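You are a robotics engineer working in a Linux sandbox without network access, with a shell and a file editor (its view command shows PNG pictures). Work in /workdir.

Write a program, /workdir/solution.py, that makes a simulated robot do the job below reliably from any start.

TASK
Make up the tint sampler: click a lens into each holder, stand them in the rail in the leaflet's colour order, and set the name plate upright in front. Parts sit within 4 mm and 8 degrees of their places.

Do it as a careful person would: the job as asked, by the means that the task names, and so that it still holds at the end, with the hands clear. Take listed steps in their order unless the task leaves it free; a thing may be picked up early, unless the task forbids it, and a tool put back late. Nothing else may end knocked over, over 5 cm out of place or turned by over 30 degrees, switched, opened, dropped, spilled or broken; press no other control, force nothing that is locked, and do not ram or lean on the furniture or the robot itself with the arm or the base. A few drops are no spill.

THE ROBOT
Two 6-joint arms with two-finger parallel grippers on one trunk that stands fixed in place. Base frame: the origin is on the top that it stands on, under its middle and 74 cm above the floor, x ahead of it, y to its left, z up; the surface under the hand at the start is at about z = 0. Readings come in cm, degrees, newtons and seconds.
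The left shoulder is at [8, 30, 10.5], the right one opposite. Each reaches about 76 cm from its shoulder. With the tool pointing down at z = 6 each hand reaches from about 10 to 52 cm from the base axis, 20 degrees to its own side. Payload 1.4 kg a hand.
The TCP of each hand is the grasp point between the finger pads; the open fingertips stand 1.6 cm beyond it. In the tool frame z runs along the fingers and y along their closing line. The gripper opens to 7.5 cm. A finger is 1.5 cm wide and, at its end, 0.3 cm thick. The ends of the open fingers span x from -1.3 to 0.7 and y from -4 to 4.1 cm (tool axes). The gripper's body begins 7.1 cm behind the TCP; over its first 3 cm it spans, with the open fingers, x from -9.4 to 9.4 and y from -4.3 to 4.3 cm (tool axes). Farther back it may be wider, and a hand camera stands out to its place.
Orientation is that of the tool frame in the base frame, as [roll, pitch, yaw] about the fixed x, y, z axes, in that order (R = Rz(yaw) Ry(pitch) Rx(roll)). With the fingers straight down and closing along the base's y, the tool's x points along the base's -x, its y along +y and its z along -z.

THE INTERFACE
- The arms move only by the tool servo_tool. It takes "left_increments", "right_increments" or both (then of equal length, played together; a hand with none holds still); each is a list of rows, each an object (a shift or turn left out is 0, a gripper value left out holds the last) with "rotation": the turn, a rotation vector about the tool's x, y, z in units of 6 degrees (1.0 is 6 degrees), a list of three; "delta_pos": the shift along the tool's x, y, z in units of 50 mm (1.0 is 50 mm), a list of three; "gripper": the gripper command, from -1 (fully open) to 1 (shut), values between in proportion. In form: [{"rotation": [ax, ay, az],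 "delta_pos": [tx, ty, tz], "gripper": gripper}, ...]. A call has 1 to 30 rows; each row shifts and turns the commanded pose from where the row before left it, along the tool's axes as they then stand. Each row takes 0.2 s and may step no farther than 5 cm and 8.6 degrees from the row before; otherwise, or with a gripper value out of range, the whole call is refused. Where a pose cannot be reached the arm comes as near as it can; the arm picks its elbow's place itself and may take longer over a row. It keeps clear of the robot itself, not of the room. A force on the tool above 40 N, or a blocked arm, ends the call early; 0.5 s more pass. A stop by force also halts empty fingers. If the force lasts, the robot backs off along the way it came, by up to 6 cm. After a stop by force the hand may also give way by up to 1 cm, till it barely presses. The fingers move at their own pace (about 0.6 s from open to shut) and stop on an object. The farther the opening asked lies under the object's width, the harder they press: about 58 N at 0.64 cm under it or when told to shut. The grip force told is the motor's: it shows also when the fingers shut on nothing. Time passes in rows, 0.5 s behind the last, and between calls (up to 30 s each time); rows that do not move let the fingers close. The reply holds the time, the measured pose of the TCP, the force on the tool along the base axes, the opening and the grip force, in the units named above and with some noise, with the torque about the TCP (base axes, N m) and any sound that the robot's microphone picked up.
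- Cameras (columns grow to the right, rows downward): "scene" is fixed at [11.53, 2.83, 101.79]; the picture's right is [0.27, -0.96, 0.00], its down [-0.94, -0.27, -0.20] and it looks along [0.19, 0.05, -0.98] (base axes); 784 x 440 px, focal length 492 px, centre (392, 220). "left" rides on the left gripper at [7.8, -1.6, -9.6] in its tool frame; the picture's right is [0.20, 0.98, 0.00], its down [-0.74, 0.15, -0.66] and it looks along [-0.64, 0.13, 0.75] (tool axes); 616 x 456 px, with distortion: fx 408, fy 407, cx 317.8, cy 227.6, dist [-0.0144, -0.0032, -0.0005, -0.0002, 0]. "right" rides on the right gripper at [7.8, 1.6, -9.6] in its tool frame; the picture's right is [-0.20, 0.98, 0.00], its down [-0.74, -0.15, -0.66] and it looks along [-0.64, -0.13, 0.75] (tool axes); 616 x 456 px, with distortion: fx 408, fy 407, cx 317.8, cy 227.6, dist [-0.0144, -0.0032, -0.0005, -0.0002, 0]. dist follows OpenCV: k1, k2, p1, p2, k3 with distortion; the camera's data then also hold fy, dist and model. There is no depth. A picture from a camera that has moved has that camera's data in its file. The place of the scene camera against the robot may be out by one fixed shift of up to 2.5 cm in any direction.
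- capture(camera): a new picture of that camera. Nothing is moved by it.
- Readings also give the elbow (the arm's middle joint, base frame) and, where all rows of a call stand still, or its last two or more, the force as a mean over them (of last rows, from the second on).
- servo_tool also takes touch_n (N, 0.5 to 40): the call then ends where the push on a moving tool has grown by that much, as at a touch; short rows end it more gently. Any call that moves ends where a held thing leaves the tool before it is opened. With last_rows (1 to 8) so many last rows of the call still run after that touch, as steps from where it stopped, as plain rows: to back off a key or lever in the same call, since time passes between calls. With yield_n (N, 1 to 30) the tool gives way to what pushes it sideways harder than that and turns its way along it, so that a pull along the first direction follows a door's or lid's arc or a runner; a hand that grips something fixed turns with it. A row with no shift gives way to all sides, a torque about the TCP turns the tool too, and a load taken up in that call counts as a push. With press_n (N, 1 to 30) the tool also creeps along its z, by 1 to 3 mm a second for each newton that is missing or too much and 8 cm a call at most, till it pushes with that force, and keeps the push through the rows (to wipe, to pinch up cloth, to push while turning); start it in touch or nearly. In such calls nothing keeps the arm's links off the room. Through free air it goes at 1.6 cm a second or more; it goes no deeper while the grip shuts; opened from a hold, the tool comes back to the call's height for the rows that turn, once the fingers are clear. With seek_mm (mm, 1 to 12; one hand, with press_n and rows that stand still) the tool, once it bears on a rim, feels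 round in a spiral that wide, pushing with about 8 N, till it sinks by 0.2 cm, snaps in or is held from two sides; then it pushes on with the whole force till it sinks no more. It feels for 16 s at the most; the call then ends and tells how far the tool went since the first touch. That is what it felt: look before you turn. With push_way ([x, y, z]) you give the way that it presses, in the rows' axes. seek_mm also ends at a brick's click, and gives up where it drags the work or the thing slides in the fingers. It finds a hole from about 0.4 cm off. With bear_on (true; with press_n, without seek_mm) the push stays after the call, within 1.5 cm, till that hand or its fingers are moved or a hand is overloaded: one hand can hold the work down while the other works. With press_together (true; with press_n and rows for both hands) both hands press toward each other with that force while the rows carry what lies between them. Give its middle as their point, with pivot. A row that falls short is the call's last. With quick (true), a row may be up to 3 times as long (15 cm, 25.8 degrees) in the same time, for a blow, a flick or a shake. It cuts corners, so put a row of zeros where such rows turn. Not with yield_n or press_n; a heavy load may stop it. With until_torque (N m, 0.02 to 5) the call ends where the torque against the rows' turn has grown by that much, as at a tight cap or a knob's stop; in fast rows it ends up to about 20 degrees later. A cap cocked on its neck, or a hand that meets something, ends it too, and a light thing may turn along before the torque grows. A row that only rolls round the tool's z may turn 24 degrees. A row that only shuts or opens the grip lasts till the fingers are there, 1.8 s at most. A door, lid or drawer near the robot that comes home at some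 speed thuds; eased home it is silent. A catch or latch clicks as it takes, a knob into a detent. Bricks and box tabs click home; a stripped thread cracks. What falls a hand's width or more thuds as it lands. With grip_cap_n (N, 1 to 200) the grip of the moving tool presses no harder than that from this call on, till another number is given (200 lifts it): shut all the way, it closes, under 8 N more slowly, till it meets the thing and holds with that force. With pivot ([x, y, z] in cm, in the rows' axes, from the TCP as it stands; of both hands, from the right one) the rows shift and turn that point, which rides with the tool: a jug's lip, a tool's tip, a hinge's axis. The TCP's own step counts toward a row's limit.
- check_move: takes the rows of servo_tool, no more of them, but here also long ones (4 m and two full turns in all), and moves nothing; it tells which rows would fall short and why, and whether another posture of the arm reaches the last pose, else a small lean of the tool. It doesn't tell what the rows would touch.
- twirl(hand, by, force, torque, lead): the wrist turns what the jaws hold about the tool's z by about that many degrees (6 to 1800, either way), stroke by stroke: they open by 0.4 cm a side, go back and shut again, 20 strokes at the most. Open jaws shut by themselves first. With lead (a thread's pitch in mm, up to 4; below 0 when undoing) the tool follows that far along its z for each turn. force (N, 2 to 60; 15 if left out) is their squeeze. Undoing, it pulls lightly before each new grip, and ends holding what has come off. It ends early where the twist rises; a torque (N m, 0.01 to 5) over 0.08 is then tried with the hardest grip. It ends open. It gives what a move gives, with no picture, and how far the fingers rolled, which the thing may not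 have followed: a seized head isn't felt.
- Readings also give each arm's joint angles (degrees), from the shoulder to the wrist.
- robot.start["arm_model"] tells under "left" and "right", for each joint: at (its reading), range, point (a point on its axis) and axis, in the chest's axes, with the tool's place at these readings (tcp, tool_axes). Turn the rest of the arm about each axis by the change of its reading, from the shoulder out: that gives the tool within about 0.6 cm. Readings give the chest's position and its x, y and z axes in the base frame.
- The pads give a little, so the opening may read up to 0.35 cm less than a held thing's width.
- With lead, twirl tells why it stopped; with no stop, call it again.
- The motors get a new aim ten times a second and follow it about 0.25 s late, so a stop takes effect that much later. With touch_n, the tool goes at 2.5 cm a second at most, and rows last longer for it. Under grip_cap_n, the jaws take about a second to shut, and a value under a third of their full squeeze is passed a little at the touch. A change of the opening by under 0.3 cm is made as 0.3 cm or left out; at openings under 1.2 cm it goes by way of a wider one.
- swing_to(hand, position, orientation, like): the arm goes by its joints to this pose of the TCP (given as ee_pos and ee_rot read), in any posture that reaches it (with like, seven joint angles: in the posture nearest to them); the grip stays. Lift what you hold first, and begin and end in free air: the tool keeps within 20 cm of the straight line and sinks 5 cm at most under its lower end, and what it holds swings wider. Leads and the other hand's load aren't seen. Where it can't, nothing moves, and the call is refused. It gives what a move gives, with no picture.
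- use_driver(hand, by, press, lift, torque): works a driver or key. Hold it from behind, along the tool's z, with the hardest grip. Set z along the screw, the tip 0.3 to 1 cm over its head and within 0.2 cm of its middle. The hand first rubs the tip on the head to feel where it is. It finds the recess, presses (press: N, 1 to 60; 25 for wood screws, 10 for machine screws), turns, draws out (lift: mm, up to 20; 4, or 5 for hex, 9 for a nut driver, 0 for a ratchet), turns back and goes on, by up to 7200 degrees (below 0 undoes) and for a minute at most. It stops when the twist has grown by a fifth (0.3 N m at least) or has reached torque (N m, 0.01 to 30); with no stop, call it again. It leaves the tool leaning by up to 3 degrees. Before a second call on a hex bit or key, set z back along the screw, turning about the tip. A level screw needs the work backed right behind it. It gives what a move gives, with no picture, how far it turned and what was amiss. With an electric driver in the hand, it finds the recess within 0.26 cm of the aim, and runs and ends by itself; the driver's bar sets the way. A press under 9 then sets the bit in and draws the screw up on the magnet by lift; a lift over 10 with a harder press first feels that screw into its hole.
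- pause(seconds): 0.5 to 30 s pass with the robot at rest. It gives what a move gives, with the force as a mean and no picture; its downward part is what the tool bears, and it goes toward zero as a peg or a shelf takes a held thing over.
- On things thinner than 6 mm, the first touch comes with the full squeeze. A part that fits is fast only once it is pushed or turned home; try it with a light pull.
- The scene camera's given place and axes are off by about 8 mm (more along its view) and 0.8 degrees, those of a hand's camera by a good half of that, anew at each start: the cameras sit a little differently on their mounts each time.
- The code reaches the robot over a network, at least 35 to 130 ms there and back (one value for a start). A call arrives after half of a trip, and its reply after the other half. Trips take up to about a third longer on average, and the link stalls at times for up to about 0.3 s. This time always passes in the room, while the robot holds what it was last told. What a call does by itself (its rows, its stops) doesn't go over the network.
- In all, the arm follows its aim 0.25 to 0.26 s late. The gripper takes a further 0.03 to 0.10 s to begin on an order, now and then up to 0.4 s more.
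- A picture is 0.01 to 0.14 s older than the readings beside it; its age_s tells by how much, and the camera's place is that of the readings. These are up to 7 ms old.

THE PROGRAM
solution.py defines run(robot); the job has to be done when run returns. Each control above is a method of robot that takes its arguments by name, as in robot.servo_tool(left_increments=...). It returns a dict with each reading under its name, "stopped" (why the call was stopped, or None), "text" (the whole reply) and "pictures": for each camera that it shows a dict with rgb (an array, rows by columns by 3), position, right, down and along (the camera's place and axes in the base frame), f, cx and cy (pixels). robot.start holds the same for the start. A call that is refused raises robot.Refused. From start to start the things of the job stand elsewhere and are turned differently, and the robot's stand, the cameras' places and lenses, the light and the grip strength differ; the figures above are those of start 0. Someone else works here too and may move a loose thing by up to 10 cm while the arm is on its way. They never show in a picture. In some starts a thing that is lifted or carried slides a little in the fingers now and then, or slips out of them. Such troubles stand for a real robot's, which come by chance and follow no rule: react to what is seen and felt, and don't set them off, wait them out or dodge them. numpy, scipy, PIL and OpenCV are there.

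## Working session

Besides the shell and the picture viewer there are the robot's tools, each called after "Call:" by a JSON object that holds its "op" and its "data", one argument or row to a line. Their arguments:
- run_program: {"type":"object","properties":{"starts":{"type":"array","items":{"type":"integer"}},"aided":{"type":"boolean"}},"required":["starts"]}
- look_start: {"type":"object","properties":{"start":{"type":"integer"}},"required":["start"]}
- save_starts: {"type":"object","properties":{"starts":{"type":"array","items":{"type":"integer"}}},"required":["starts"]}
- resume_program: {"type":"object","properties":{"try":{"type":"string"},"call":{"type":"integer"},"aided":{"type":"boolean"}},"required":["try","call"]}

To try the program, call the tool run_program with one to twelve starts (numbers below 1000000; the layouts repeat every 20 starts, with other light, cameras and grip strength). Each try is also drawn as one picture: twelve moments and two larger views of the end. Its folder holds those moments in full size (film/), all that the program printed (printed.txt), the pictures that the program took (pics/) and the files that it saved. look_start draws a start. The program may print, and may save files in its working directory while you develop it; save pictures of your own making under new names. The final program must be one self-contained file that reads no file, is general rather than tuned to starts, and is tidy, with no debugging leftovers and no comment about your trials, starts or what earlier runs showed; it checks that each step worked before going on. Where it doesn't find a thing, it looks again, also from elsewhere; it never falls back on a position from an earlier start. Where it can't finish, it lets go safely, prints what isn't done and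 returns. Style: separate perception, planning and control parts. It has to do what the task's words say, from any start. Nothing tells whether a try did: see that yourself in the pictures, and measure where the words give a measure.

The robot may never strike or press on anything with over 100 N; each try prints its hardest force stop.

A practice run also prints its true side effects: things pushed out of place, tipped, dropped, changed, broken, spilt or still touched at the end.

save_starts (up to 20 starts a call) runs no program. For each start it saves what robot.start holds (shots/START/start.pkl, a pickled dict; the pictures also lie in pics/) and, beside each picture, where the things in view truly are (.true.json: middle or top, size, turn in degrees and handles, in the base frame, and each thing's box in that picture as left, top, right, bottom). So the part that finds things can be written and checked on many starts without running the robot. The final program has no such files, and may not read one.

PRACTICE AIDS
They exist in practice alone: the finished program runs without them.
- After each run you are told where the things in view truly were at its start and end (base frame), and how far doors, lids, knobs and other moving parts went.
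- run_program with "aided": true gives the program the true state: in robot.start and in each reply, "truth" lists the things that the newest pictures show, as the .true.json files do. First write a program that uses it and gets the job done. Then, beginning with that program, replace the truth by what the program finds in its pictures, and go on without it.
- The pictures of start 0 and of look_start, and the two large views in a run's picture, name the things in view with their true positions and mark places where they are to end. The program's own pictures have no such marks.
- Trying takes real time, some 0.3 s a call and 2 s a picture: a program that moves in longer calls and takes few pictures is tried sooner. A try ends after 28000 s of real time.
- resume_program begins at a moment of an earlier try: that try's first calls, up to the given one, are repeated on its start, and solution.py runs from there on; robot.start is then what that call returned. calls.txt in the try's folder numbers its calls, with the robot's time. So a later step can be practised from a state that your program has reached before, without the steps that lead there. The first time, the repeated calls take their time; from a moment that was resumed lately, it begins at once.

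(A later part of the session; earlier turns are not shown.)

```bash
cd /workdir/dev; cat p4_find.py
```

```text
# ======================================================================================
# Perception: finding things
# ======================================================================================

CHART_CELL = 0.2
CHART_AREA = ((-34.0, 12.0), (-50.0, 50.0))
FIRM_HOLD = (0.03, 0.02, 0.015, 0.3, 0.2, 0.3)
LOOSE_HOLD = (0.4, 0.02, 0.4, 0.5, 6.0, 0.5)
NO_SEARCH = (0, 0, 0, 0, 0, 0)
LYING_SLACK = (0.1, 0.1, 0.0, 0.0, 0.0, 1.0)
LEANING_SLACK = np.array([0.1, 0.1, 0.1, 2.0, 2.0, 1.0])
STAND_SLACK = (0.05, 0.05, 0.0, 0.0, 0.0, 0.1)
TOUCHED_STAND_SLACK = (0.2, 0.1, 0.0, 0.0, 0.0, 0.6)
JUST_OVER_RING = 3.5
DEEPER_ON_BOARD = 1.4
SAME_TINT = 0.45


class Sighting:
    """A picture, and the true pose of the camera that took it."""

    def __init__(self, view, camera):
        self.view, self.camera = view, camera

    def read(self, image, points):
        """An image's values where these points are seen; NaN where they are not."""
        pixels = self.view.project(carry(inverse(self.camera), points))
        values = self.view.sample(image, pixels)
        values[~self.view.shows(pixels)] = np.nan
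        return values


def level_grid(xs, ys, z):
    return np.stack(np.meshgrid(xs, ys, [z], indexing='ij'), -1)[:, :, 0]


def rough_stand_pose(sightings):
    """Where a pale board with a wooden stand on it, on a wooden table, matches the pictures best."""
    grid = level_grid(np.arange(0.0, 75.0), np.arange(-75.0, 75.0), BOARD_TOP + 0.5)
    neutral = np.zeros(grid.shape[:2])
    for sighting in sightings:
        colour = sighting.read(cv2.GaussianBlur(sighting.view.smooth, (0, 0), 3), grid) + 5
        near = np.linalg.norm(grid - sighting.camera[:3, 3], axis=-1) < 45
        neutral += near * np.nan_to_num(np.clip((colour[..., 2] / colour[..., 0] - 0.68) / 0.15, -1, 1))
    offsets = level_grid(np.arange(-45.0, 46.0), np.arange(-55.0, 56.0), 0.0)
    best = (-np.inf, None)
    for yaw in range(-24, 25, 3):
        x, y = np.moveaxis(offsets @ turn(Z * yaw), -1, 0)[:2]
        on_board = (np.abs(x + STAND_BEHIND_BOARD_MIDDLE) < BOARD_HALF[0]) & (np.abs(y) < BOARD_HALF[1])
        at_stand = (x > -BASE_HALF[0]) & (np.abs(y) < BASE_HALF[1])
        may_be_leaflet = x > BOARD_HALF[0] - STAND_BEHIND_BOARD_MIDDLE + 3
        weight = 1.0 * (on_board & ~at_stand) + 0.5 * may_be_leaflet
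        merit = cv2.filter2D(neutral, -1, weight, borderType=cv2.BORDER_CONSTANT)
        row, column = np.unravel_index(merit.argmax(), merit.shape)
        best = max(best, (merit.max(), flat_pose(*grid[row, column, :2], 0.0, yaw)), key=lambda option: option[0])
    return best[1]


def likely_poses(sighting, shape, z, count):
    """The level poses at this height where the shape's probes show the most contrast, best first."""
    xs, ys = (np.arange(low, high, CHART_CELL) for low, high in CHART_AREA)
    grid = level_grid(xs, ys, z + shape.probes[0, 0, 2])
    chart = sighting.read(cv2.GaussianBlur(sighting.view.paleness, (0, 0), 1.5), grid)
    seen = np.isfinite(chart)
    if not seen.any():
        return []
    part = np.ix_(seen.any(1), seen.any(0))
    grid, chart = grid[part], chart[part]
    rim = int(np.abs(shape.probes).max() / CHART_CELL) + 8
    padded = np.pad(chart, rim, constant_values=np.nan)
    merit, best_yaw = np.zeros(chart.shape), np.zeros(chart.shape)
    for yaw in shape.yaws:
        total = np.zeros(chart.shape, np.float32)
        for pair in np.round(shape.probes @ turn(Z * yaw).T / CHART_CELL).astype(int) + rim:
            dark, pale = (padded[i:i + chart.shape[0], j:j + chart.shape[1]] for i, j, _ in pair)
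            rise = np.clip(pale - dark, -0.5, 0.5)
            np.add(total, rise, out=total, where=np.isfinite(rise))
        best_yaw[total > merit] = yaw
        merit = np.maximum(merit, total)
    merit = cv2.GaussianBlur(merit, (0, 0), 1.0) / len(shape.probes)
    peaks = np.argwhere((merit == ndimage.maximum_filter(merit, 15)) & (merit > 0.12))
    peaks = sorted(map(tuple, peaks), key=lambda peak: -merit[peak])[:count]
    return [flat_pose(*grid[peak][:2], z, best_yaw[peak]) for peak in peaks]


class Thing(Body):
    """A loose thing.  Its kind tells how many there are, and at which heights they may lie."""

    least_seen = 25
    searches = [(0.6, 0.6, 0, 0, 0, 6)]

    def __init__(self, shape, frame):
        super().__init__(shape, frame, LYING_SLACK)
        self.tints = []
        self.slot = None
        self.placed = False
        self.lost = False
        self.troubles = self.troubles_when_taken = 0

    @property
    def tint(self):
        return np.median(self.tints, axis=0)

    def share_in(self, sighting):
        """How much of the thing lies in the free part of a picture."""
        return np.isfinite(sighting.read(sighting.view.paleness, carry(self.frame, self.shape.probes[:, 0]))).mean()

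    def stands_out(self, sighting):
        dark, pale = sighting.read(sighting.view.paleness, carry(self.frame, self.shape.probes)).T
        return np.sum(pale - dark > 0.08) > 0.75 * np.isfinite(pale - dark).sum()

    def is_confirmed(self):
        """Whether the latest look showed it where it is believed to be."""
        return not self.lost and self.seen >= 15 and self.support >= 0.5

    def found_as(self, body):
        self.shape, self.frame, self.slack = body.shape, body.frame, body.slack
        self.seen, self.support = body.seen, body.support
        self.lost = self.placed = False

    def looks(self):
        """The shapes that it may have when it is found again."""
        return [self.shape]

    def middle(self):
        return carry(self.frame, self.shape.probes[:, 0].mean(0))


class Lens(Thing):
    name, count, bare = 'lens', SLOTS, LensShape()
    heights = (PEDESTAL_TOP + LENS_THICKNESS / 2, BOARD_TOP + LENS_THICKNESS / 2)
    leaning_heights, leaning_search = (1.5, 1.9, 2.3, 2.8), (0.8, 0.8, 0, 0, 0, 0)
    sure_support = 0.85


class Holder(Thing):
    name, count, bare, filled = 'holder', SLOTS, HolderShape(False), HolderShape(True)
    heights = (BOARD_TOP,)
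    leaning_heights, leaning_search = (1.7, 2.6, 3.5, 4.5), (1.0, 1.0, 0, 0, 0, 15)
    sure_support = 0.82
    slack_in_slot, search_in_slot, support_in_slot = (0.15, 0.05, 0.1, 0.0, 1.5, 1.0), (2.4, 0, 0.6, 0, 0, 4), 0.7
    seated = (0.3, 0.5, 0.7, 6.0, 6.0, 6.0)
    lens, clicked = None, False


class Plate(Thing):
    name, count, bare, free = 'name plate', 1, PlateShape(True), PlateShape(False)
    heights = (BOARD_TOP,)
    sure_support, least_seen = 0.85, 80
    searches = [(1.2, 1.4, 0, 0, 0, 6), (2.0, 0.3, 0, 0, 0, 0)]
    slack_in_slot, search_in_slot, support_in_slot = (0.1, 0.05, 0.1, 1.5, 1.0, 1.0), (1.5, 0, 0.9, 0, 7, 0), 0.8
    seated = (0.3, 0.3, 0.25, 6.0, 2.5, 3.0)

    def looks(self):
        return [self.bare, self.free]


def things_in(sighting, kind, shape, known):
    """The things of a kind and shape that a picture shows clearly, other than the known bodies."""
    found = []
    for z in kind.heights:
        for frame in likely_poses(sighting, shape, z, kind.count + 2):
            thing = kind(shape, frame)
            if thing.share_in(sighting) < 0.8 or any(is_same_place(thing, other) for other in known):
                continue
            for search in kind.searches:
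                thing.found_as(fitted_anew(sighting.view, sighting.camera, thing, LYING_SLACK, search, known))
            if thing.seen >= kind.least_seen and thing.support > kind.sure_support and thing.stands_out(sighting):
                found.append(thing)
    distinct = []
    for thing in sorted(found, key=lambda thing: -thing.support):
        if not any(is_same_place(thing, other) for other in distinct):
            distinct.append(thing)
    return distinct


def at_rest(shape, level, bodies):
    """The pose in which a thing comes to rest on the board and the bodies, when it sinks from a level pose."""
    places, balance = carry(level, shape.underside), carry(level, shape.balance)
    heights = np.max([np.full(len(places), BOARD_TOP)] + [
        solid.tops(body.frame, places) for body in bodies for solid in body.shape.solids], axis=0)
    offsets = (places - balance) * [1, 1, 0] + Z
    *slope, balance[2] = linprog(Z, -offsets, -heights, bounds=(None, None)).x
    rotation = turn(tilt_of(pose(np.c_[X, Y, unit(Z - [*slope, 0])]))) @ level[:3, :3]
    return pose(rotation, balance - rotation @ shape.balance)


def leaning_fits(sighting, thing, known):
    """The poses, near where a thing was lost, in which a picture shows it lying on the known bodies; best first."""
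    kind, fits = type(thing), []
    for z in kind.leaning_heights:
        for level in likely_poses(sighting, thing.shape, z, kind.count + 2):
            if np.linalg.norm((level - thing.frame)[:2, 3]) < 10:
                trial = kind(thing.shape, level)
                for search in (kind.leaning_search, NO_SEARCH):
                    level = flat_pose(*trial.frame[:2, 3], z, yaw_of(trial.frame))
                    trial.frame = at_rest(thing.shape, level, known)
                    trial.found_as(fitted_anew(sighting.view, sighting.camera, trial, 3 * LEANING_SLACK, search, known))
                fits.append(trial)
    return sorted(fits, key=lambda fit: -fit.support)


def is_same_place(thing, other):
    comparable = type(thing) is type(other) or (isinstance(thing, Lens) and isinstance(other, Holder))
    return comparable and np.linalg.norm((thing.frame - other.frame)[:2, 3]) < 3.0


def fit_landmarks(view, camera, bodies):
    """The camera's pose that fits these bodies best, from a rough one."""
    certainty = np.diag(np.array([2.0, 2.0, 1.5, 4.0, 4.0, 4.0]) ** -2.0)
    fits = []
    for shift in (np.zeros(3), X, -X, Y, -Y):
        start = shifted(camera, 1.5 * shift)
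        start = nudged(start, coarse_shift(view, start, bodies, 60, rolls=(-4, -2, 0, 2, 4)))
        fitted, information = fit_bodies(view, camera, certainty, bodies, (20, 14, 12, 9, 6, 4, 3, 2), start=start)
        seen = sum(body.seen for body in bodies)
        fits.append((sum(body.seen * body.support for body in bodies) / max(seen, 1), seen, fitted, information))
    return max(fits, key=lambda fit: fit[0])


def fit_camera(view, expected, covariance, bodies, hiders):
    """The camera's pose by the known bodies, and the information about it; None if they do not fit the picture."""
    fits = []
    for search, rolls, reaches in ((0, (), (8, 5, 3, 2)), (20, (-1, 0, 1), (8, 5, 3, 2)),
                                   (60, (-4, -2, 0, 2, 4), (14, 12, 9, 6, 4, 3, 2))):
        trials = [Body(body.shape, body.frame, body.slack) for body in bodies]
        start = nudged(expected, coarse_shift(view, expected, trials, search, hiders, rolls)) if search else None
        certainty = np.linalg.inv((9 + search) * covariance)
        camera, information = fit_bodies(view, expected, certainty, trials, reaches, hiders, start)
        seen = np.array([body.seen for body in trials])
        fitting = seen * [body.support for body in trials]
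        gone = np.argmax((seen - fitting) * [body.slack.any() and body.support < 0.4 for body in trials])
        kept = (np.arange(len(trials)) != gone) | (gone == 0)
        support = fitting.sum() / max(1, seen.sum())
        if fitting[kept].sum() > max(12, 0.65 * seen[kept].sum()):
            fits.append((support - 0.02 * np.sqrt(search / 2), camera, information))
            if support > 0.8:
                break
    return max(fits, key=lambda fit: fit[0])[1:] if fits else None


def tint_of(sighting, thing):
    """How much red, green and blue a lens, loose or in a holder, takes out of the board's white."""
    radii = (1.5, 1.65, 1.8) if isinstance(thing, Lens) else (0.4, 0.8, 1.2)
    height = 0.0 if isinstance(thing, Lens) else RING_LEDGE
    inside, around = (sighting.read(sighting.view.smooth, carry(thing.frame, points)) for points in (
        np.concatenate([circle(radius, 16)[0] + Z * height for radius in radii]), circle(4.0, 48)[0]))
    around = around[np.isfinite(around[:, 0])]
    palest = around[around.min(1) >= np.percentile(around.min(1), 60)]
    tint = np.log(np.median(palest, axis=0) + 5) - np.log(np.nanmedian(inside, axis=0) + 5)
    return tint if thing.frame[2, 3] > PEDESTAL_TOP else tint / DEEPER_ON_BOARD


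def tint_distance(first, second):
    """How unlike two tints are; the hue counts for more than the depth."""
    difference = first - second
    return np.linalg.norm(difference - 0.6 * difference.mean(-1, keepdims=True), axis=-1)


def tint_mismatch(known, seen):
    """How far a tint is from a known one, which may look a little deeper or paler."""
    return tint_distance(seen, np.outer(np.linspace(0.75, 1.3, 12), known)).min()


def shows_lens(tint, lens):
    return tint_mismatch(lens.tint, tint) < min(SAME_TINT, tint_distance(tint, 0.0))


def fit_load(view, mount, load):
    """How a held thing sits in the fingers: as it did, unless the picture shows that it has slid."""
    fits = [Body(load.shape, load.frame, FIRM_HOLD)]
    fit_bodies(view, mount, None, fits, (3, 2))
    for search in (NO_SEARCH, (1.0, 0, 0.8, 0, 15, 0)):
        if fits[-1].support <= 0.85:
            fits.append(fitted_anew(view, mount, load, LOOSE_HOLD, search))
    return fits[np.argmax([fit.support - 0.08 * rank for rank, fit in enumerate(fits)])]


# ======================================================================================
# Perception: what is known about the bench
# ======================================================================================

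class Bench:
    """The stand, the loose things and their props, kept up to date by every look."""

    def __init__(self):
        self.board = Body(BoardShape(), np.eye(4))
        self.stand = Body(StandShape(), np.eye(4), STAND_SLACK)
        self.things = []
        self.props = []
        self.held = None

    def all(self, kind):
        return [thing for thing in self.things if isinstance(thing, kind)]

    def resting(self):
        return [thing for thing in self.things if thing is not self.held and not thing.lost]

    def bodies(self):
        return [self.stand] + self.resting() + self.props

    def obstacles(self):
        """All that the arms keep clear of.  A lost thing may be standing in its slot."""
        goals = [(thing, self.goal_of(thing)) for thing in self.things if thing.lost]
        return self.bodies() + [Body(thing.shape, goal) for thing, goal in goals if goal is not None]

    def missing(self, kind):
        """How many things of a kind have not been seen yet."""
        inside_holders = sum(holder.lens is not None for holder in self.all(Holder)) if kind is Lens else 0
        return kind.count - len(self.all(kind)) - inside_holders

    def goal_of(self, thing):
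        """Where a thing has to end, or None while it is not ready for that."""
        if isinstance(thing, Plate):
            return self.stand.frame @ PLATE_PLACE
        is_ready = isinstance(thing, Holder) and thing.clicked
        return self.stand.frame @ slot_place(thing.lens.slot) if is_ready else None

    def is_home(self, thing):
        turns = (0, 180) if isinstance(thing, Plate) else (0,)
        return thing.placed and not thing.lost and any(
            (np.abs(step_between(self.goal_of(thing) @ flat_pose(0, 0, 0, yaw), thing.frame)) < thing.seated).all()
            for yaw in turns)

    def take(self, thing):
        """Note that a thing is held.  The plate leaves its rest behind."""
        if thing.shape is Plate.bare:
            self.props.append(Body(PropShape(thing.shape.rest), thing.frame))
            thing.shape = Plate.free
        self.held, thing.placed, thing.troubles_when_taken = thing, False, thing.troubles

    def fill(self, holder, lens):
        self.things.remove(lens)
        lens.lost = False
        holder.lens, holder.shape, holder.tints = lens, Holder.filled, [lens.tint]

    def empty(self, holder):
        holder.lens.lost = True
        self.things.append(holder.lens)
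        holder.lens, holder.shape, holder.tints, holder.clicked = None, Holder.bare, [np.zeros(3)], False

    def first_look(self, arm):
        """Tie an arm's estimate to the stand.  False if the picture does not show the stand clearly."""
        landmarks = [self.board, Body(self.stand.shape, self.stand.frame)]
        support, seen, camera, information = fit_landmarks(arm.view(), arm.true.camera(), landmarks)
        spread = np.sqrt(np.diag(np.linalg.inv(information + 1e-4 * np.eye(6))))
        if support < 0.78 or seen < 120 or spread[:3].max() > 0.25:
            return False
        arm.true.correct(camera, information)
        return True

    def look(self, arm):
        """Take a picture, learn from it where the arm and the things are, and note what has gone."""
        view = arm.view()
        if arm.load is not None:
            self.watch_load(arm, view)
        landmarks = [self.board, self.stand] + self.resting()
        fit = fit_camera(view, arm.true.camera(), arm.true.camera_covariance(), landmarks, self.props)
        arm.astray = fit is None
        if arm.astray:
            return None
        arm.true.correct(*fit)
        sighting = Sighting(view, arm.true.camera())
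        self.track_stand(sighting)
        self.track_things(sighting)
        self.search(sighting)
        return sighting

    def watch_load(self, arm, view):
        """Measure how the held thing sits in the fingers, then hide it from the rest of the look.

        A lens just over a dark ring has no clear outline, and is not measured there.
        """
        if not isinstance(self.held, Lens) or (arm.tool() @ arm.load.frame)[2, 3] > JUST_OVER_RING:
            load = fit_load(view, arm.true.mount, arm.load)
            arm.load.support = load.support
            if load.support > 0.5:
                arm.load.frame = load.frame
        for solid in arm.load.shape.solids:
            view.block(carry(inverse(arm.true.mount) @ arm.load.frame, solid.corners))

    def track_stand(self, sighting):
        """The stand is not fixed to the board.  Follow it, together with what stands in it."""
        view, camera, stand, hiders = sighting.view, sighting.camera, self.stand, self.resting() + self.props
        before = stand.frame
        fit_bodies(view, camera, None, [stand], (6, 3, 2), hiders)
        if stand.seen >= 80 and stand.support < 0.7:
            shoved = fitted_anew(view, camera, stand, TOUCHED_STAND_SLACK, (1.0, 0.5, 0, 0, 0, 2.5), hiders)
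            if shoved.support > stand.support + 0.15:
                stand.frame, stand.support = shoved.frame, shoved.support
        if stand.seen < 60 or stand.support < 0.6:
            stand.frame = before
        elif stand.support > 0.75:
            stand.slack = np.array(STAND_SLACK)
        for thing in self.things:
            if thing.placed:
                thing.frame = stand.frame @ inverse(before) @ thing.frame

    def note_touch(self):
        self.stand.slack = np.array(TOUCHED_STAND_SLACK)

    def track_things(self, sighting):
        things = self.resting()
        frames = [thing.frame for thing in things]
        fit_bodies(sighting.view, sighting.camera, None, things, (6, 3, 2), [self.stand] + self.props)
        for thing, frame in zip(things, frames):
            if thing.shape is Plate.bare and thing.seen >= thing.least_seen and thing.support < thing.sure_support:
                slid = fitted_anew(sighting.view, sighting.camera, thing, thing.slack, thing.searches[-1], self.bodies())
                if slid.support > max(thing.sure_support, thing.support + 0.05):
                    thing.found_as(slid)
            if not thing.is_confirmed():
                thing.frame = frame
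                thing.lost = thing.support < 0.35 and thing.seen >= 25 and thing.share_in(sighting) > 0.6
            elif thing.placed and thing.seen * thing.support < 35:
                thing.frame = frame
            elif isinstance(thing, Lens) and thing.share_in(sighting) > 0.9:
                thing.tints.append(tint_of(sighting, thing))

    def search(self, sighting):
        """Take in the lost things, and those not seen before, that a picture shows."""
        for thing in [thing for thing in self.things if thing.lost]:
            if isinstance(thing, Lens):
                self.search_holders(sighting, thing)
            elif self.goal_of(thing) is not None:
                self.search_slot(sighting, thing)
        for kind in (Holder, Lens, Plate):
            lost = [shape for thing in self.all(kind) if thing.lost for shape in thing.looks()]
            for shape in dict.fromkeys(lost + [kind.bare] * self.missing(kind)):
                for thing in things_in(sighting, kind, shape, self.bodies()):
                    if kind is not Plate:
                        thing.tints.append(tint_of(sighting, thing))
                    if not self.recognise(thing) and self.missing(kind):
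                        self.admit(thing)

    def search_holders(self, sighting, lens):
        """A lens that has slipped may have fallen into a ring."""
        for holder in self.all(Holder):
            if holder.lens is None and holder.is_confirmed() and holder.share_in(sighting) > 0.9 \
                    and shows_lens(tint_of(sighting, holder), lens):
                return self.fill(holder, lens)

    def search_slot(self, sighting, thing):
        """Take in a holder or plate if it stands in its slot.  The plate has to be seen whole and from its face."""
        home, slack = Thing(thing.looks()[-1], self.goal_of(thing)), np.array(thing.slack_in_slot)
        facing = abs(unit(carry(inverse(home.frame), sighting.camera[:3, 3]))[1])
        if isinstance(thing, Plate) and (facing < 0.35 or home.share_in(sighting) < 0.9):
            return
        for search in (NO_SEARCH, thing.search_in_slot):
            trial = fitted_anew(sighting.view, sighting.camera, home, 3 * slack, search, self.bodies())
            if trial.seen >= 40 and trial.support > thing.support_in_slot:
                thing.found_as(trial)
                thing.slack, thing.placed = slack, True
                return

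    def recognise(self, found):
        """Give a lost thing the place of this one, if it looks the same."""
        def unlikeness(thing):
            return tint_mismatch(thing.tint, found.tint) if thing.tints else 0.0

        lost = [thing for thing in self.all(type(found)) if thing.lost and unlikeness(thing) < SAME_TINT]
        if lost:
            thing = min(lost, key=lambda thing: 30 * unlikeness(thing) + np.linalg.norm(thing.middle() - found.middle()))
            thing.found_as(found)
        return bool(lost)

    def admit(self, thing):
        """Take in a new thing, and the pedestal that a lens comes on."""
        self.things.append(thing)
        if isinstance(thing, Lens) and thing.frame[2, 3] > PEDESTAL_TOP:
            self.props.append(Body(PropShape(disc(PEDESTAL_RADIUS, BOARD_TOP, PEDESTAL_TOP)), flat_pose(*thing.frame[:2, 3], 0.0)))
```

```bash
cd /workdir/dev; cat p8_job.py
```

```text
# ======================================================================================
# Control: what the hands can do
# ======================================================================================

CLICK_FORCES = (15.0, 20.0, 26.0)
PINNING_FORCE = 6.0
SEATING_FORCES = (4.5, 7.0)
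# How far a thing is short of its aim, along its slot, when it counts as home, as caught in the slot, and as blocked.
HOME, CAUGHT, BLOCKED = 0.2, 0.8, 0.85
SLID = np.array([0.4, 0.4, 0.4, 5.0, 5.0, 5.0])


class Hands:
    """Both arms.  One works while the other waits at its side, and each step is checked."""

    def __init__(self, arms, bench):
        self.arms, self.bench = arms, bench
        self.way_out = []

    def working(self):
        return [arm for arm in self.arms if not arm.parked]

    def take_turn(self, arm):
        for other in self.working():
            if other is not arm:
                self.park(other)
        arm.parked = False

    def travel(self, arm, target, gap=None):
        self.take_turn(arm)
        gap = gap if arm.load is None else None
        arm.follow(route_to(arm, target, self.bench.obstacles(), max(arm.gap, gap or 0.0)), gap=gap)

    def park(self, arm):
        self.travel(arm, arm.true.foot @ tool_pose((22.0, 7.0 * arm.outward, 12.0), 15.0 * arm.outward, 15.0))
        arm.parked = True

    def back_out(self, arm):
        """Leave a tight place by the way that was noted on going in."""
        while self.way_out:
            arm.slide(shifted(arm.tool(), self.way_out.pop()), free=False)

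    def look(self, arm):
        before = arm.load and arm.load.frame
        sighting = self.bench.look(arm)
        if sighting is None:
            raise Trouble(f'the {arm.side} camera does not show what was expected')
        if arm.load is not None and not self.is_holding(arm):
            raise Trouble(f'the {self.bench.held.name} has slipped out')
        if arm.load is not None and (np.abs(step_between(before, arm.load.frame)) > SLID).any():
            raise Trouble(f'the {self.bench.held.name} has slid in the fingers')
        return sighting

    def confirm(self, arm, thing):
        """Look, and make sure that the thing is still about where it was."""
        before = thing.middle()
        sighting = self.look(arm)
        if not thing.is_confirmed():
            thing.lost = True
            raise Trouble(f'the {thing.name} is not where it was')
        if np.linalg.norm(thing.middle() - before) > 0.6:
            raise Trouble(f'the {thing.name} has been moved')
        return sighting

    def is_holding(self, arm):
        least, most = HOLDS[type(self.bench.held)].held_gaps
        return least < arm.gap < most

    @staticmethod
    def come_near(arm, target):
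        """Go to a pose just short of a tight place, and take out there what the arm trails."""
        arm.slide(target)
        arm.settle(target, ROUGH)

    def home_in(self, arm, target, thing=None, tolerance=FINE):
        """Bring the tool to a target that is worked out anew after each look."""
        for _ in range(4):
            arm.settle(target(), tolerance)
            self.confirm(arm, thing) if thing else self.look(arm)
            miss = np.abs(step_between(arm.tool(), target()) / tolerance).max()
            if miss < 1.4:
                return
        if miss > 2.5:
            raise Trouble(f'the {arm.side} arm does not come to rest in its place')

    def take_hold(self, thing, move):
        arm, grip = move.arm, move.grip
        self.travel(arm, hover_over(thing.frame @ move.spin) @ grip, HOLDS[type(thing)].open_gap)
        self.confirm(arm, thing)
        self.way_out = [HOVER * thing.frame[:3, 2]]
        self.come_near(arm, thing.frame @ move.spin @ pose(place=Z * 1.3) @ grip)
        arm.slide(thing.frame @ move.spin @ pose(place=Z * 0.1) @ grip)
        self.home_in(arm, lambda: thing.frame @ move.spin @ grip, thing, GRIPPING)
        arm.set_gap(0.0)
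        least, most = HOLDS[type(thing)].held_gaps
        if not least < arm.gap < most:
            arm.set_gap(HOLDS[type(thing)].open_gap)
            raise Trouble(f'the fingers have missed the {thing.name}')
        self.bench.take(thing)
        held = inverse(arm.tool()) @ thing.frame @ move.spin
        arm.load = Body(thing.shape, nudged(inverse(grip), step_between(inverse(grip), held) * [1, 0, 1, 0, 1, 0]))

    def pick_up(self, thing, move):
        if thing is not self.bench.held:
            self.take_hold(thing, move)
            self.back_out(move.arm)

    def carry_over(self, arm, goal):
        self.travel(arm, hover_over(goal) @ inverse(arm.load.frame))

    def lowered(self, arm, goal, level):
        """The tool's pose that has the load over the goal, and the lower of load and fingers at this level."""
        tool = goal @ inverse(arm.load.frame)
        lowest = carry(tool, np.r_[hand_points(arm.gap), load_points(arm.load)])[:, 2].min()
        return shifted(tool, Z * (level - lowest))

    def let_go(self, arm):
        thing = self.bench.held
        thing.frame = arm.tool() @ arm.load.frame
        arm.load = self.bench.held = None
        arm.set_gap(HOLDS[type(thing)].release_gap)
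        return thing

    def set_down(self, arm, goal):
        """Lay the load on a free part of the board."""
        self.carry_over(arm, goal)
        self.look(arm)
        if distance_to(carry(goal, arm.load.shape.probes[:, 1]), self.bench.bodies()) < 0.3:
            raise Trouble('the free place on the board is taken')
        self.way_out = [HOVER * Z]
        arm.slide(self.lowered(arm, goal, BOARD_TOP + 0.05))
        thing = self.let_go(arm)
        thing.frame = flat_pose(*thing.frame[:2, 3], goal[2, 3], yaw_of(thing.frame))
        self.back_out(arm)
        self.confirm(arm, thing)

    def lay_in(self, arm, holder, goal):
        """Let the held lens drop into the mouth of the holder's ring."""
        def over_ring(height):
            return self.lowered(arm, holder.frame @ spin, BOARD_TOP + HOLDER_THICKNESS + height)

        spin = inverse(holder.frame) @ goal
        self.carry_over(arm, goal)
        self.confirm(arm, holder)
        self.way_out = [2.0 * Z]
        self.come_near(arm, over_ring(1.0))
        arm.slide(over_ring(0.3))
        self.home_in(arm, lambda: over_ring(0.22), holder)
        self.bench.fill(holder, self.let_go(arm))
        self.back_out(arm)

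    def check_lens(self, arm, holder):
        if not shows_lens(tint_of(self.confirm(arm, holder), holder), holder.lens):
            self.bench.empty(holder)
            raise Trouble('the lens is not in its holder')

    def click(self, arm, holder, touch):
        """Press on the middle of the lens, harder by steps, till it snaps in."""
        self.travel(arm, shifted(holder.frame @ touch, 2.0 * Z), 0.0)
        self.check_lens(arm, holder)
        self.way_out = [2.5 * Z]
        arm.slide(shifted(holder.frame @ touch, 0.35 * Z))
        self.home_in(arm, lambda: shifted(holder.frame @ touch, 0.3 * Z), holder, FAIR)
        arm.heard = ''
        try:
            for force in CLICK_FORCES:
                if 'snap' not in arm.heard:
                    arm.press(holder.frame @ touch, carry(inverse(touch), Z * LENS_TOP), -Z * force)
            self.back_out(arm)
        finally:
            holder.clicked = 'snap' in arm.heard
        if not holder.clicked:
            self.check_lens(arm, holder)
            for yaw in (45, -45):
                self.sweep_in(arm, holder, flat_pose(0, 0, 0, yaw) @ touch)
            raise Trouble('the lens has not clicked')
        self.confirm(arm, holder)

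    def sweep_in(self, arm, holder, touch):
        """Hold a ring down with the fingertips and close them, to bring a lens that rides on it into its mouth."""
        def over_ring(height):
            return shifted(holder.frame @ touch, Z * (HOLDER_THICKNESS + height - LENS_TOP))

        self.travel(arm, over_ring(2.0), HOLDS[Lens].open_gap)
        self.confirm(arm, holder)
        self.way_out = [2.0 * Z]
        self.come_near(arm, over_ring(0.8))
        self.home_in(arm, lambda: over_ring(0.12), holder)
        arm.set_gap(2 * RING_MOUTH + 0.15)
        arm.press(over_ring(0.0), carry(inverse(touch), Z * LENS_TOP), -Z * PINNING_FORCE)
        arm.send([], 3, 2 * LENS_RADIUS + 0.1)
        self.back_out(arm)

    def insert(self, arm, goal):
        """Slide the load down its slot, and let go once it is felt to be home."""
        def tool_at(offset):
            return self.bench.stand.frame @ in_stand @ pose(place=offset) @ way.lean @ inverse(arm.load.frame)

        way, in_stand = INSERTIONS[type(self.bench.held)], inverse(self.bench.stand.frame) @ goal
        self.carry_over(arm, goal)
        self.look(arm)
        for offset in way.approach:
            self.way_out = [(HOVER - offset[2]) * goal[:3, 2]]
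            self.come_near(arm, tool_at(offset))
        self.home_in(arm, lambda: tool_at(way.entry))
        self.bench.note_touch()
        arm.settle(tool_at(way.mouth), FAIR, 3)
        for offset in way.descent:
            arm.slide(tool_at(offset), pace=0.3, free=False)
        if self.height_in_slot(arm) < way.descent[-1] @ way.up + BLOCKED:
            arm.slide(tool_at(way.bottom), pace=0.3, free=False)
            if self.push(arm, self.bench.stand.frame @ in_stand) < CAUGHT:
                return self.leave_in_slot(arm)
        arm.slide(tool_at(way.entry), pace=0.3, free=False)
        raise Trouble(f'the {self.bench.held.name} does not go into its slot')

    def foot_in_slot(self, arm):
        """Where the load's foot is, from its place at the bottom of the slot."""
        foot = INSERTIONS[type(self.bench.held)].foot
        return carry(inverse(self.bench.goal_of(self.bench.held)) @ arm.tool() @ arm.load.frame, foot) - foot

    def height_in_slot(self, arm):
        return self.foot_in_slot(arm) @ INSERTIONS[type(self.bench.held)].up

    def push(self, arm, goal):
        """Push the load down its slot, and tell how far it stays short of the bottom."""
        way = INSERTIONS[type(self.bench.held)]
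        start = goal @ pose(place=way.up * max(0.0, self.height_in_slot(arm))) @ inverse(arm.load.frame)
        self.bench.note_touch()
        for force in SEATING_FORCES:
            foot = arm.press(start, carry(arm.load.frame, way.foot), force * goal[:3, :3] @ way.push)
            short = (carry(inverse(goal), foot) - way.foot) @ way.up
            if short < HOME:
                break
        return short

    def leave_in_slot(self, arm):
        """Let go and draw back.  The thing counts as lost until it is seen in its slot."""
        thing = self.let_go(arm)
        thing.lost = True
        self.way_out = [HOVER * self.bench.goal_of(thing)[:3, 2]]
        self.back_out(arm)
        self.look(arm)

    def push_home(self, thing, move):
        """Take hold of a thing that stands in its slot, and push it down."""
        self.take_hold(thing, move)
        self.push(move.arm, move.goal)
        self.leave_in_slot(move.arm)

    def is_caught(self, arm):
        """Whether the load is so far down its slot that pulling it back could drag the stand along."""
        return self.bench.goal_of(self.bench.held) is not None and np.linalg.norm(self.foot_in_slot(arm)) < CAUGHT

    def recover(self):
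        """After a trouble, take note of a load that has gone, and get clear."""
        for arm, _ in itertools.product(self.working(), range(2)):
            with contextlib.suppress(Trouble):
                arm.send([], 2)
                if arm.load is not None and not self.is_holding(arm):
                    thing = self.bench.held
                    thing.frame, thing.lost = arm.tool() @ arm.load.frame, True
                    arm.load = self.bench.held = None
                elif arm.load is not None and self.is_caught(arm):
                    self.leave_in_slot(arm)
                self.back_out(arm)


# ======================================================================================
# The job
# ======================================================================================

MOST_TROUBLES = 12
TRIES_A_GRIP = 4  # the last of them is to lay the thing down, to be taken anew
ROUNDS = 3

# Places to look at on an arm's own side: x, y outward, and how far the hand is swung outward.
SURVEY = ((-14.5, 9, -15), (-14.5, 22, 15), (-14.5, 33, 30), (-1.5, 31, 0), (-14.5, 0, 0))
WIDER_SURVEY = ((-17, 28, -30), (-17, 17, 40), (-17, 6, 30), (-14, 37, -40), (-1.5, 31, -35), (-9, 14, 0),
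                (-9, 25, -40), (-1.5, 36, 35), (-17, -4, -20), (-17, 22, -50))
AT_STAND = ((-6, 12, 0), (-8, 17, 25), (-8, 6, -25))
# Poses of the tool for reading the leaflet and for inspecting the rail: x, y outward, yaw outward and pitch.
READING = ((-6, 3, -10, 58), (-8, 9, -5, 35), (-6, 3, -10, 45), (-8, 3, 15, 40), (-8, 9, -40, 40))
INSPECTING = ((-9, 2, -5, 15), (-7, 14, -5, 35), (-7, 4, -15, 35))


class Job:
    def __init__(self, robot):
        self.arms = [Arm(robot, 'right'), Arm(robot, 'left')]
        self.bench = Bench()
        self.planner = Planner(self.arms, self.bench)
        self.hands = Hands(self.arms, self.bench)

    def carry_out(self):
        for arm in self.arms:
            self.get_bearings(arm)
            self.look_round([(arm, spot) for spot in SURVEY], lambda: False)
        for _ in range(ROUNDS):
            self.look_round(itertools.product(self.working_first(), WIDER_SURVEY),
                            lambda: not any(map(self.bench.missing, (Lens, Holder, Plate))))
            for step, thing in iter(self.next_step, None):
                if not self.attempt(step, thing):
                    thing.troubles += 1
                    self.regain_bearings()
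            self.attempt(self.inspect)
            if not self.left_undone():
                return

    def attempt(self, step, *arguments):
        try:
            step(*arguments)
            return True
        except Trouble as trouble:
            print(f'Trouble: {trouble}.')
            self.hands.recover()
            return False

    def working_first(self):
        return sorted(self.arms, key=lambda arm: arm.parked)

    def get_bearings(self, arm):
        """Find the arm's camera on its hand, then the stand, first roughly and then exactly."""
        self.hands.take_turn(arm)
        has_camera, sightings = arm.find_own_camera(), []
        for x, y, yaw in ((27.0, 27.0, 0.0), (25.0, 14.0, -15.0)):
            arm.slide(tool_pose((x, y * arm.outward, 13.0), yaw * arm.outward), pace=2.0, gap=0.0)
            has_camera = has_camera or arm.find_own_camera()
            sightings.append(Sighting(arm.view(), arm.true.camera()))
        arm.true.refer_to(rough_stand_pose(sightings))
        for y, swing in ((17, 0), (17, 25), (17, -25), (10, 0), (24, 0), (12, 30), (22, -30)):
            tool = viewpoint(arm, np.array([-8.0, y * arm.outward, 1.0]), self.bench.bodies(), swing)
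            if tool is not None and self.attempt(self.hands.travel, arm, tool):
                if has_camera and self.bench.first_look(arm):
                    return
        raise Trouble(f'the {arm.side} camera does not find the stand')

    def regain_bearings(self):
        """After a picture that did not fit, look at the stand from other places."""
        self.look_round(itertools.product(self.hands.working(), AT_STAND),
                        lambda: not any(arm.astray for arm in self.hands.working()))

    def look_round(self, spots, is_done):
        for arm, (x, y, swing) in spots:
            if is_done():
                break
            place = np.array([x, y * arm.outward, BOARD_TOP])
            tool = viewpoint(arm, place, self.bench.obstacles(), swing * arm.outward)
            if tool is not None and self.attempt(self.hands.travel, arm, tool, 0.0):
                self.bench.look(arm)

    def face_forward(self, poses):
        """Bring each arm in turn to those of the poses that it can reach."""
        for arm, (x, y, yaw, pitch) in itertools.product(self.working_first(), poses):
            tool = tool_pose((x, y * arm.outward, 13.0), yaw * arm.outward, pitch)
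            if posture_for(arm, tool)[1] < np.inf and self.attempt(self.hands.travel, arm, tool, 0.0):
                yield arm

    def read_leaflet(self, _):
        """Give each lens that is known its slot."""
        lenses = self.bench.all(Lens) + [holder.lens for holder in self.bench.all(Holder) if holder.lens]
        for arm in self.face_forward(READING):
            printed = leaflet_tints(Sighting(arm.view(), arm.true.camera()))
            slots = None if printed is None else slots_by_colour([lens.tint for lens in lenses], printed)
            if slots is not None:
                for lens, slot in zip(lenses, slots):
                    lens.slot = slot
                return
        for lens in lenses:
            lens.troubles += MOST_TROUBLES // 2 * (lens.slot is None)
        raise Trouble('the colour order cannot be read from the leaflet')

    def inspect(self, is_done=lambda: False):
        arms = self.face_forward(INSPECTING)
        while not is_done() and (arm := next(arms, None)):
            self.bench.look(arm)

    def next_step(self):
        """The next step and the thing that it is for, in the order of the task; None if there is no more."""
        bench, held = self.bench, self.bench.held
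        things = [thing for thing in bench.things if thing.troubles < MOST_TROUBLES]
        if held is not None and held not in things:
            return (self.put_aside, held) if held.troubles < 2 * MOST_TROUBLES else None
        lenses = [thing for thing in things if isinstance(thing, Lens)]
        holders = [thing for thing in things if isinstance(thing, Holder)]
        empty = [holder for holder in holders if holder.lens is None and not holder.lost]
        if isinstance(held, (Lens, Holder)) and (held.troubles - held.troubles_when_taken + 1) % TRIES_A_GRIP == 0:
            return self.put_aside, held
        if isinstance(held, Lens) and empty:
            return self.fill_step(lenses, empty)
        if isinstance(held, (Holder, Plate)):
            return self.place, held
        for step, waiting in ((self.find_again, [thing for thing in things if thing.lost]),
                              (self.put_aside, [held] * (held is not None)),
                              (self.read_leaflet, [lens for lens in lenses if lens.slot is None]),
                              (self.click, [holder for holder in holders if holder.lens and not holder.clicked])):
            if waiting:
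                return step, waiting[0]
        if lenses and empty:
            return self.fill_step(lenses, empty)
        for kind in (Holder, Plate):
            waiting = [thing for thing in things if isinstance(thing, kind)
                       and bench.goal_of(thing) is not None and not bench.is_home(thing)]
            if waiting:
                return self.place, min(waiting, key=lambda thing: self.planner.move(thing, bench.goal_of(thing)).cost)
        return None

    def fill_step(self, lenses, holders):
        lens, holder = self.planner.next_pair([lens for lens in lenses if lens.slot is not None], holders)
        return lambda lens: self.fill(holder, lens), lens

    def fill(self, holder, lens):
        move = self.fetch(lens, holder.frame @ LENS_DROP)
        if move is not None:
            self.hands.lay_in(move.arm, holder, move.goal)

    def click(self, holder):
        self.hands.click(*self.planner.press(holder))

    def place(self, thing):
        goal = self.bench.goal_of(thing)
        if thing.placed and isinstance(thing, Holder):
            self.hands.push_home(thing, self.planner.direct_move(thing, goal))
        elif move := self.fetch(thing, goal):
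            self.hands.insert(move.arm, move.goal)
        else:
            return
        self.inspect(lambda: not thing.lost)
        if not self.bench.is_home(thing):
            raise Trouble(f'the {thing.name} is not seen to be home')

    def fetch(self, thing, goal):
        """Pick a thing up for the move to its goal; where there is none, lay it down in a handier place instead."""
        move, is_last = self.planner.next_move(thing, goal)
        self.hands.pick_up(thing, move)
        if is_last:
            return move
        thing.troubles += 1
        self.hands.set_down(move.arm, move.goal)
        return None

    def put_aside(self, thing):
        move = self.planner.move_aside(thing)
        self.hands.set_down(move.arm, move.goal)

    def find_again(self, thing):
        """Look round where the thing was last, then at the stand, then over all the board."""
        place = thing.middle()
        arms = sorted(self.arms, key=lambda arm: bearing(arm, place)[1] + 15 * arm.parked)
        near = [(arms[0], (place[0], place[1] * arms[0].outward, swing)) for swing in (0, 40, -40)]
        farther = sorted(itertools.product(arms, SURVEY + WIDER_SURVEY), key=lambda spot: (
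            spot[0] is not arms[0], np.hypot(spot[1][0] - place[0], spot[1][1] * spot[0].outward - place[1])))
        self.look_round(near, lambda: not thing.lost)
        if self.bench.goal_of(thing) is not None:
            self.inspect(lambda: not thing.lost)
        self.look_round(farther, lambda: not thing.lost)
        if thing.lost:
            thing.troubles += MOST_TROUBLES // 2
            raise Trouble(f'the {thing.name} is not to be found')

    def leave(self):
        """Put down what is still held, and take the hands away."""
        if self.bench.held is not None:
            self.attempt(self.put_aside, self.bench.held)
        for arm in self.hands.working():
            self.attempt(self.hands.park, arm)

    def left_undone(self):
        holders, is_home = self.bench.all(Holder), self.bench.is_home
        counts = (('lenses are not clicked in', SLOTS - sum(holder.clicked for holder in holders)),
                  ('holders are not in the rail', SLOTS - sum(map(is_home, holders))),
                  ('name plate is not in its place', 1 - sum(map(is_home, self.bench.all(Plate)))))
        return [f'{count} {what}' for what, count in counts if count]


def run(robot):
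    job = Job(robot)
    job.attempt(job.carry_out)
    job.leave()
    undone = job.left_undone()
    print('Not done: ' + '; '.join(undone) + '.' if undone else 'The tint sampler is made up.')
```

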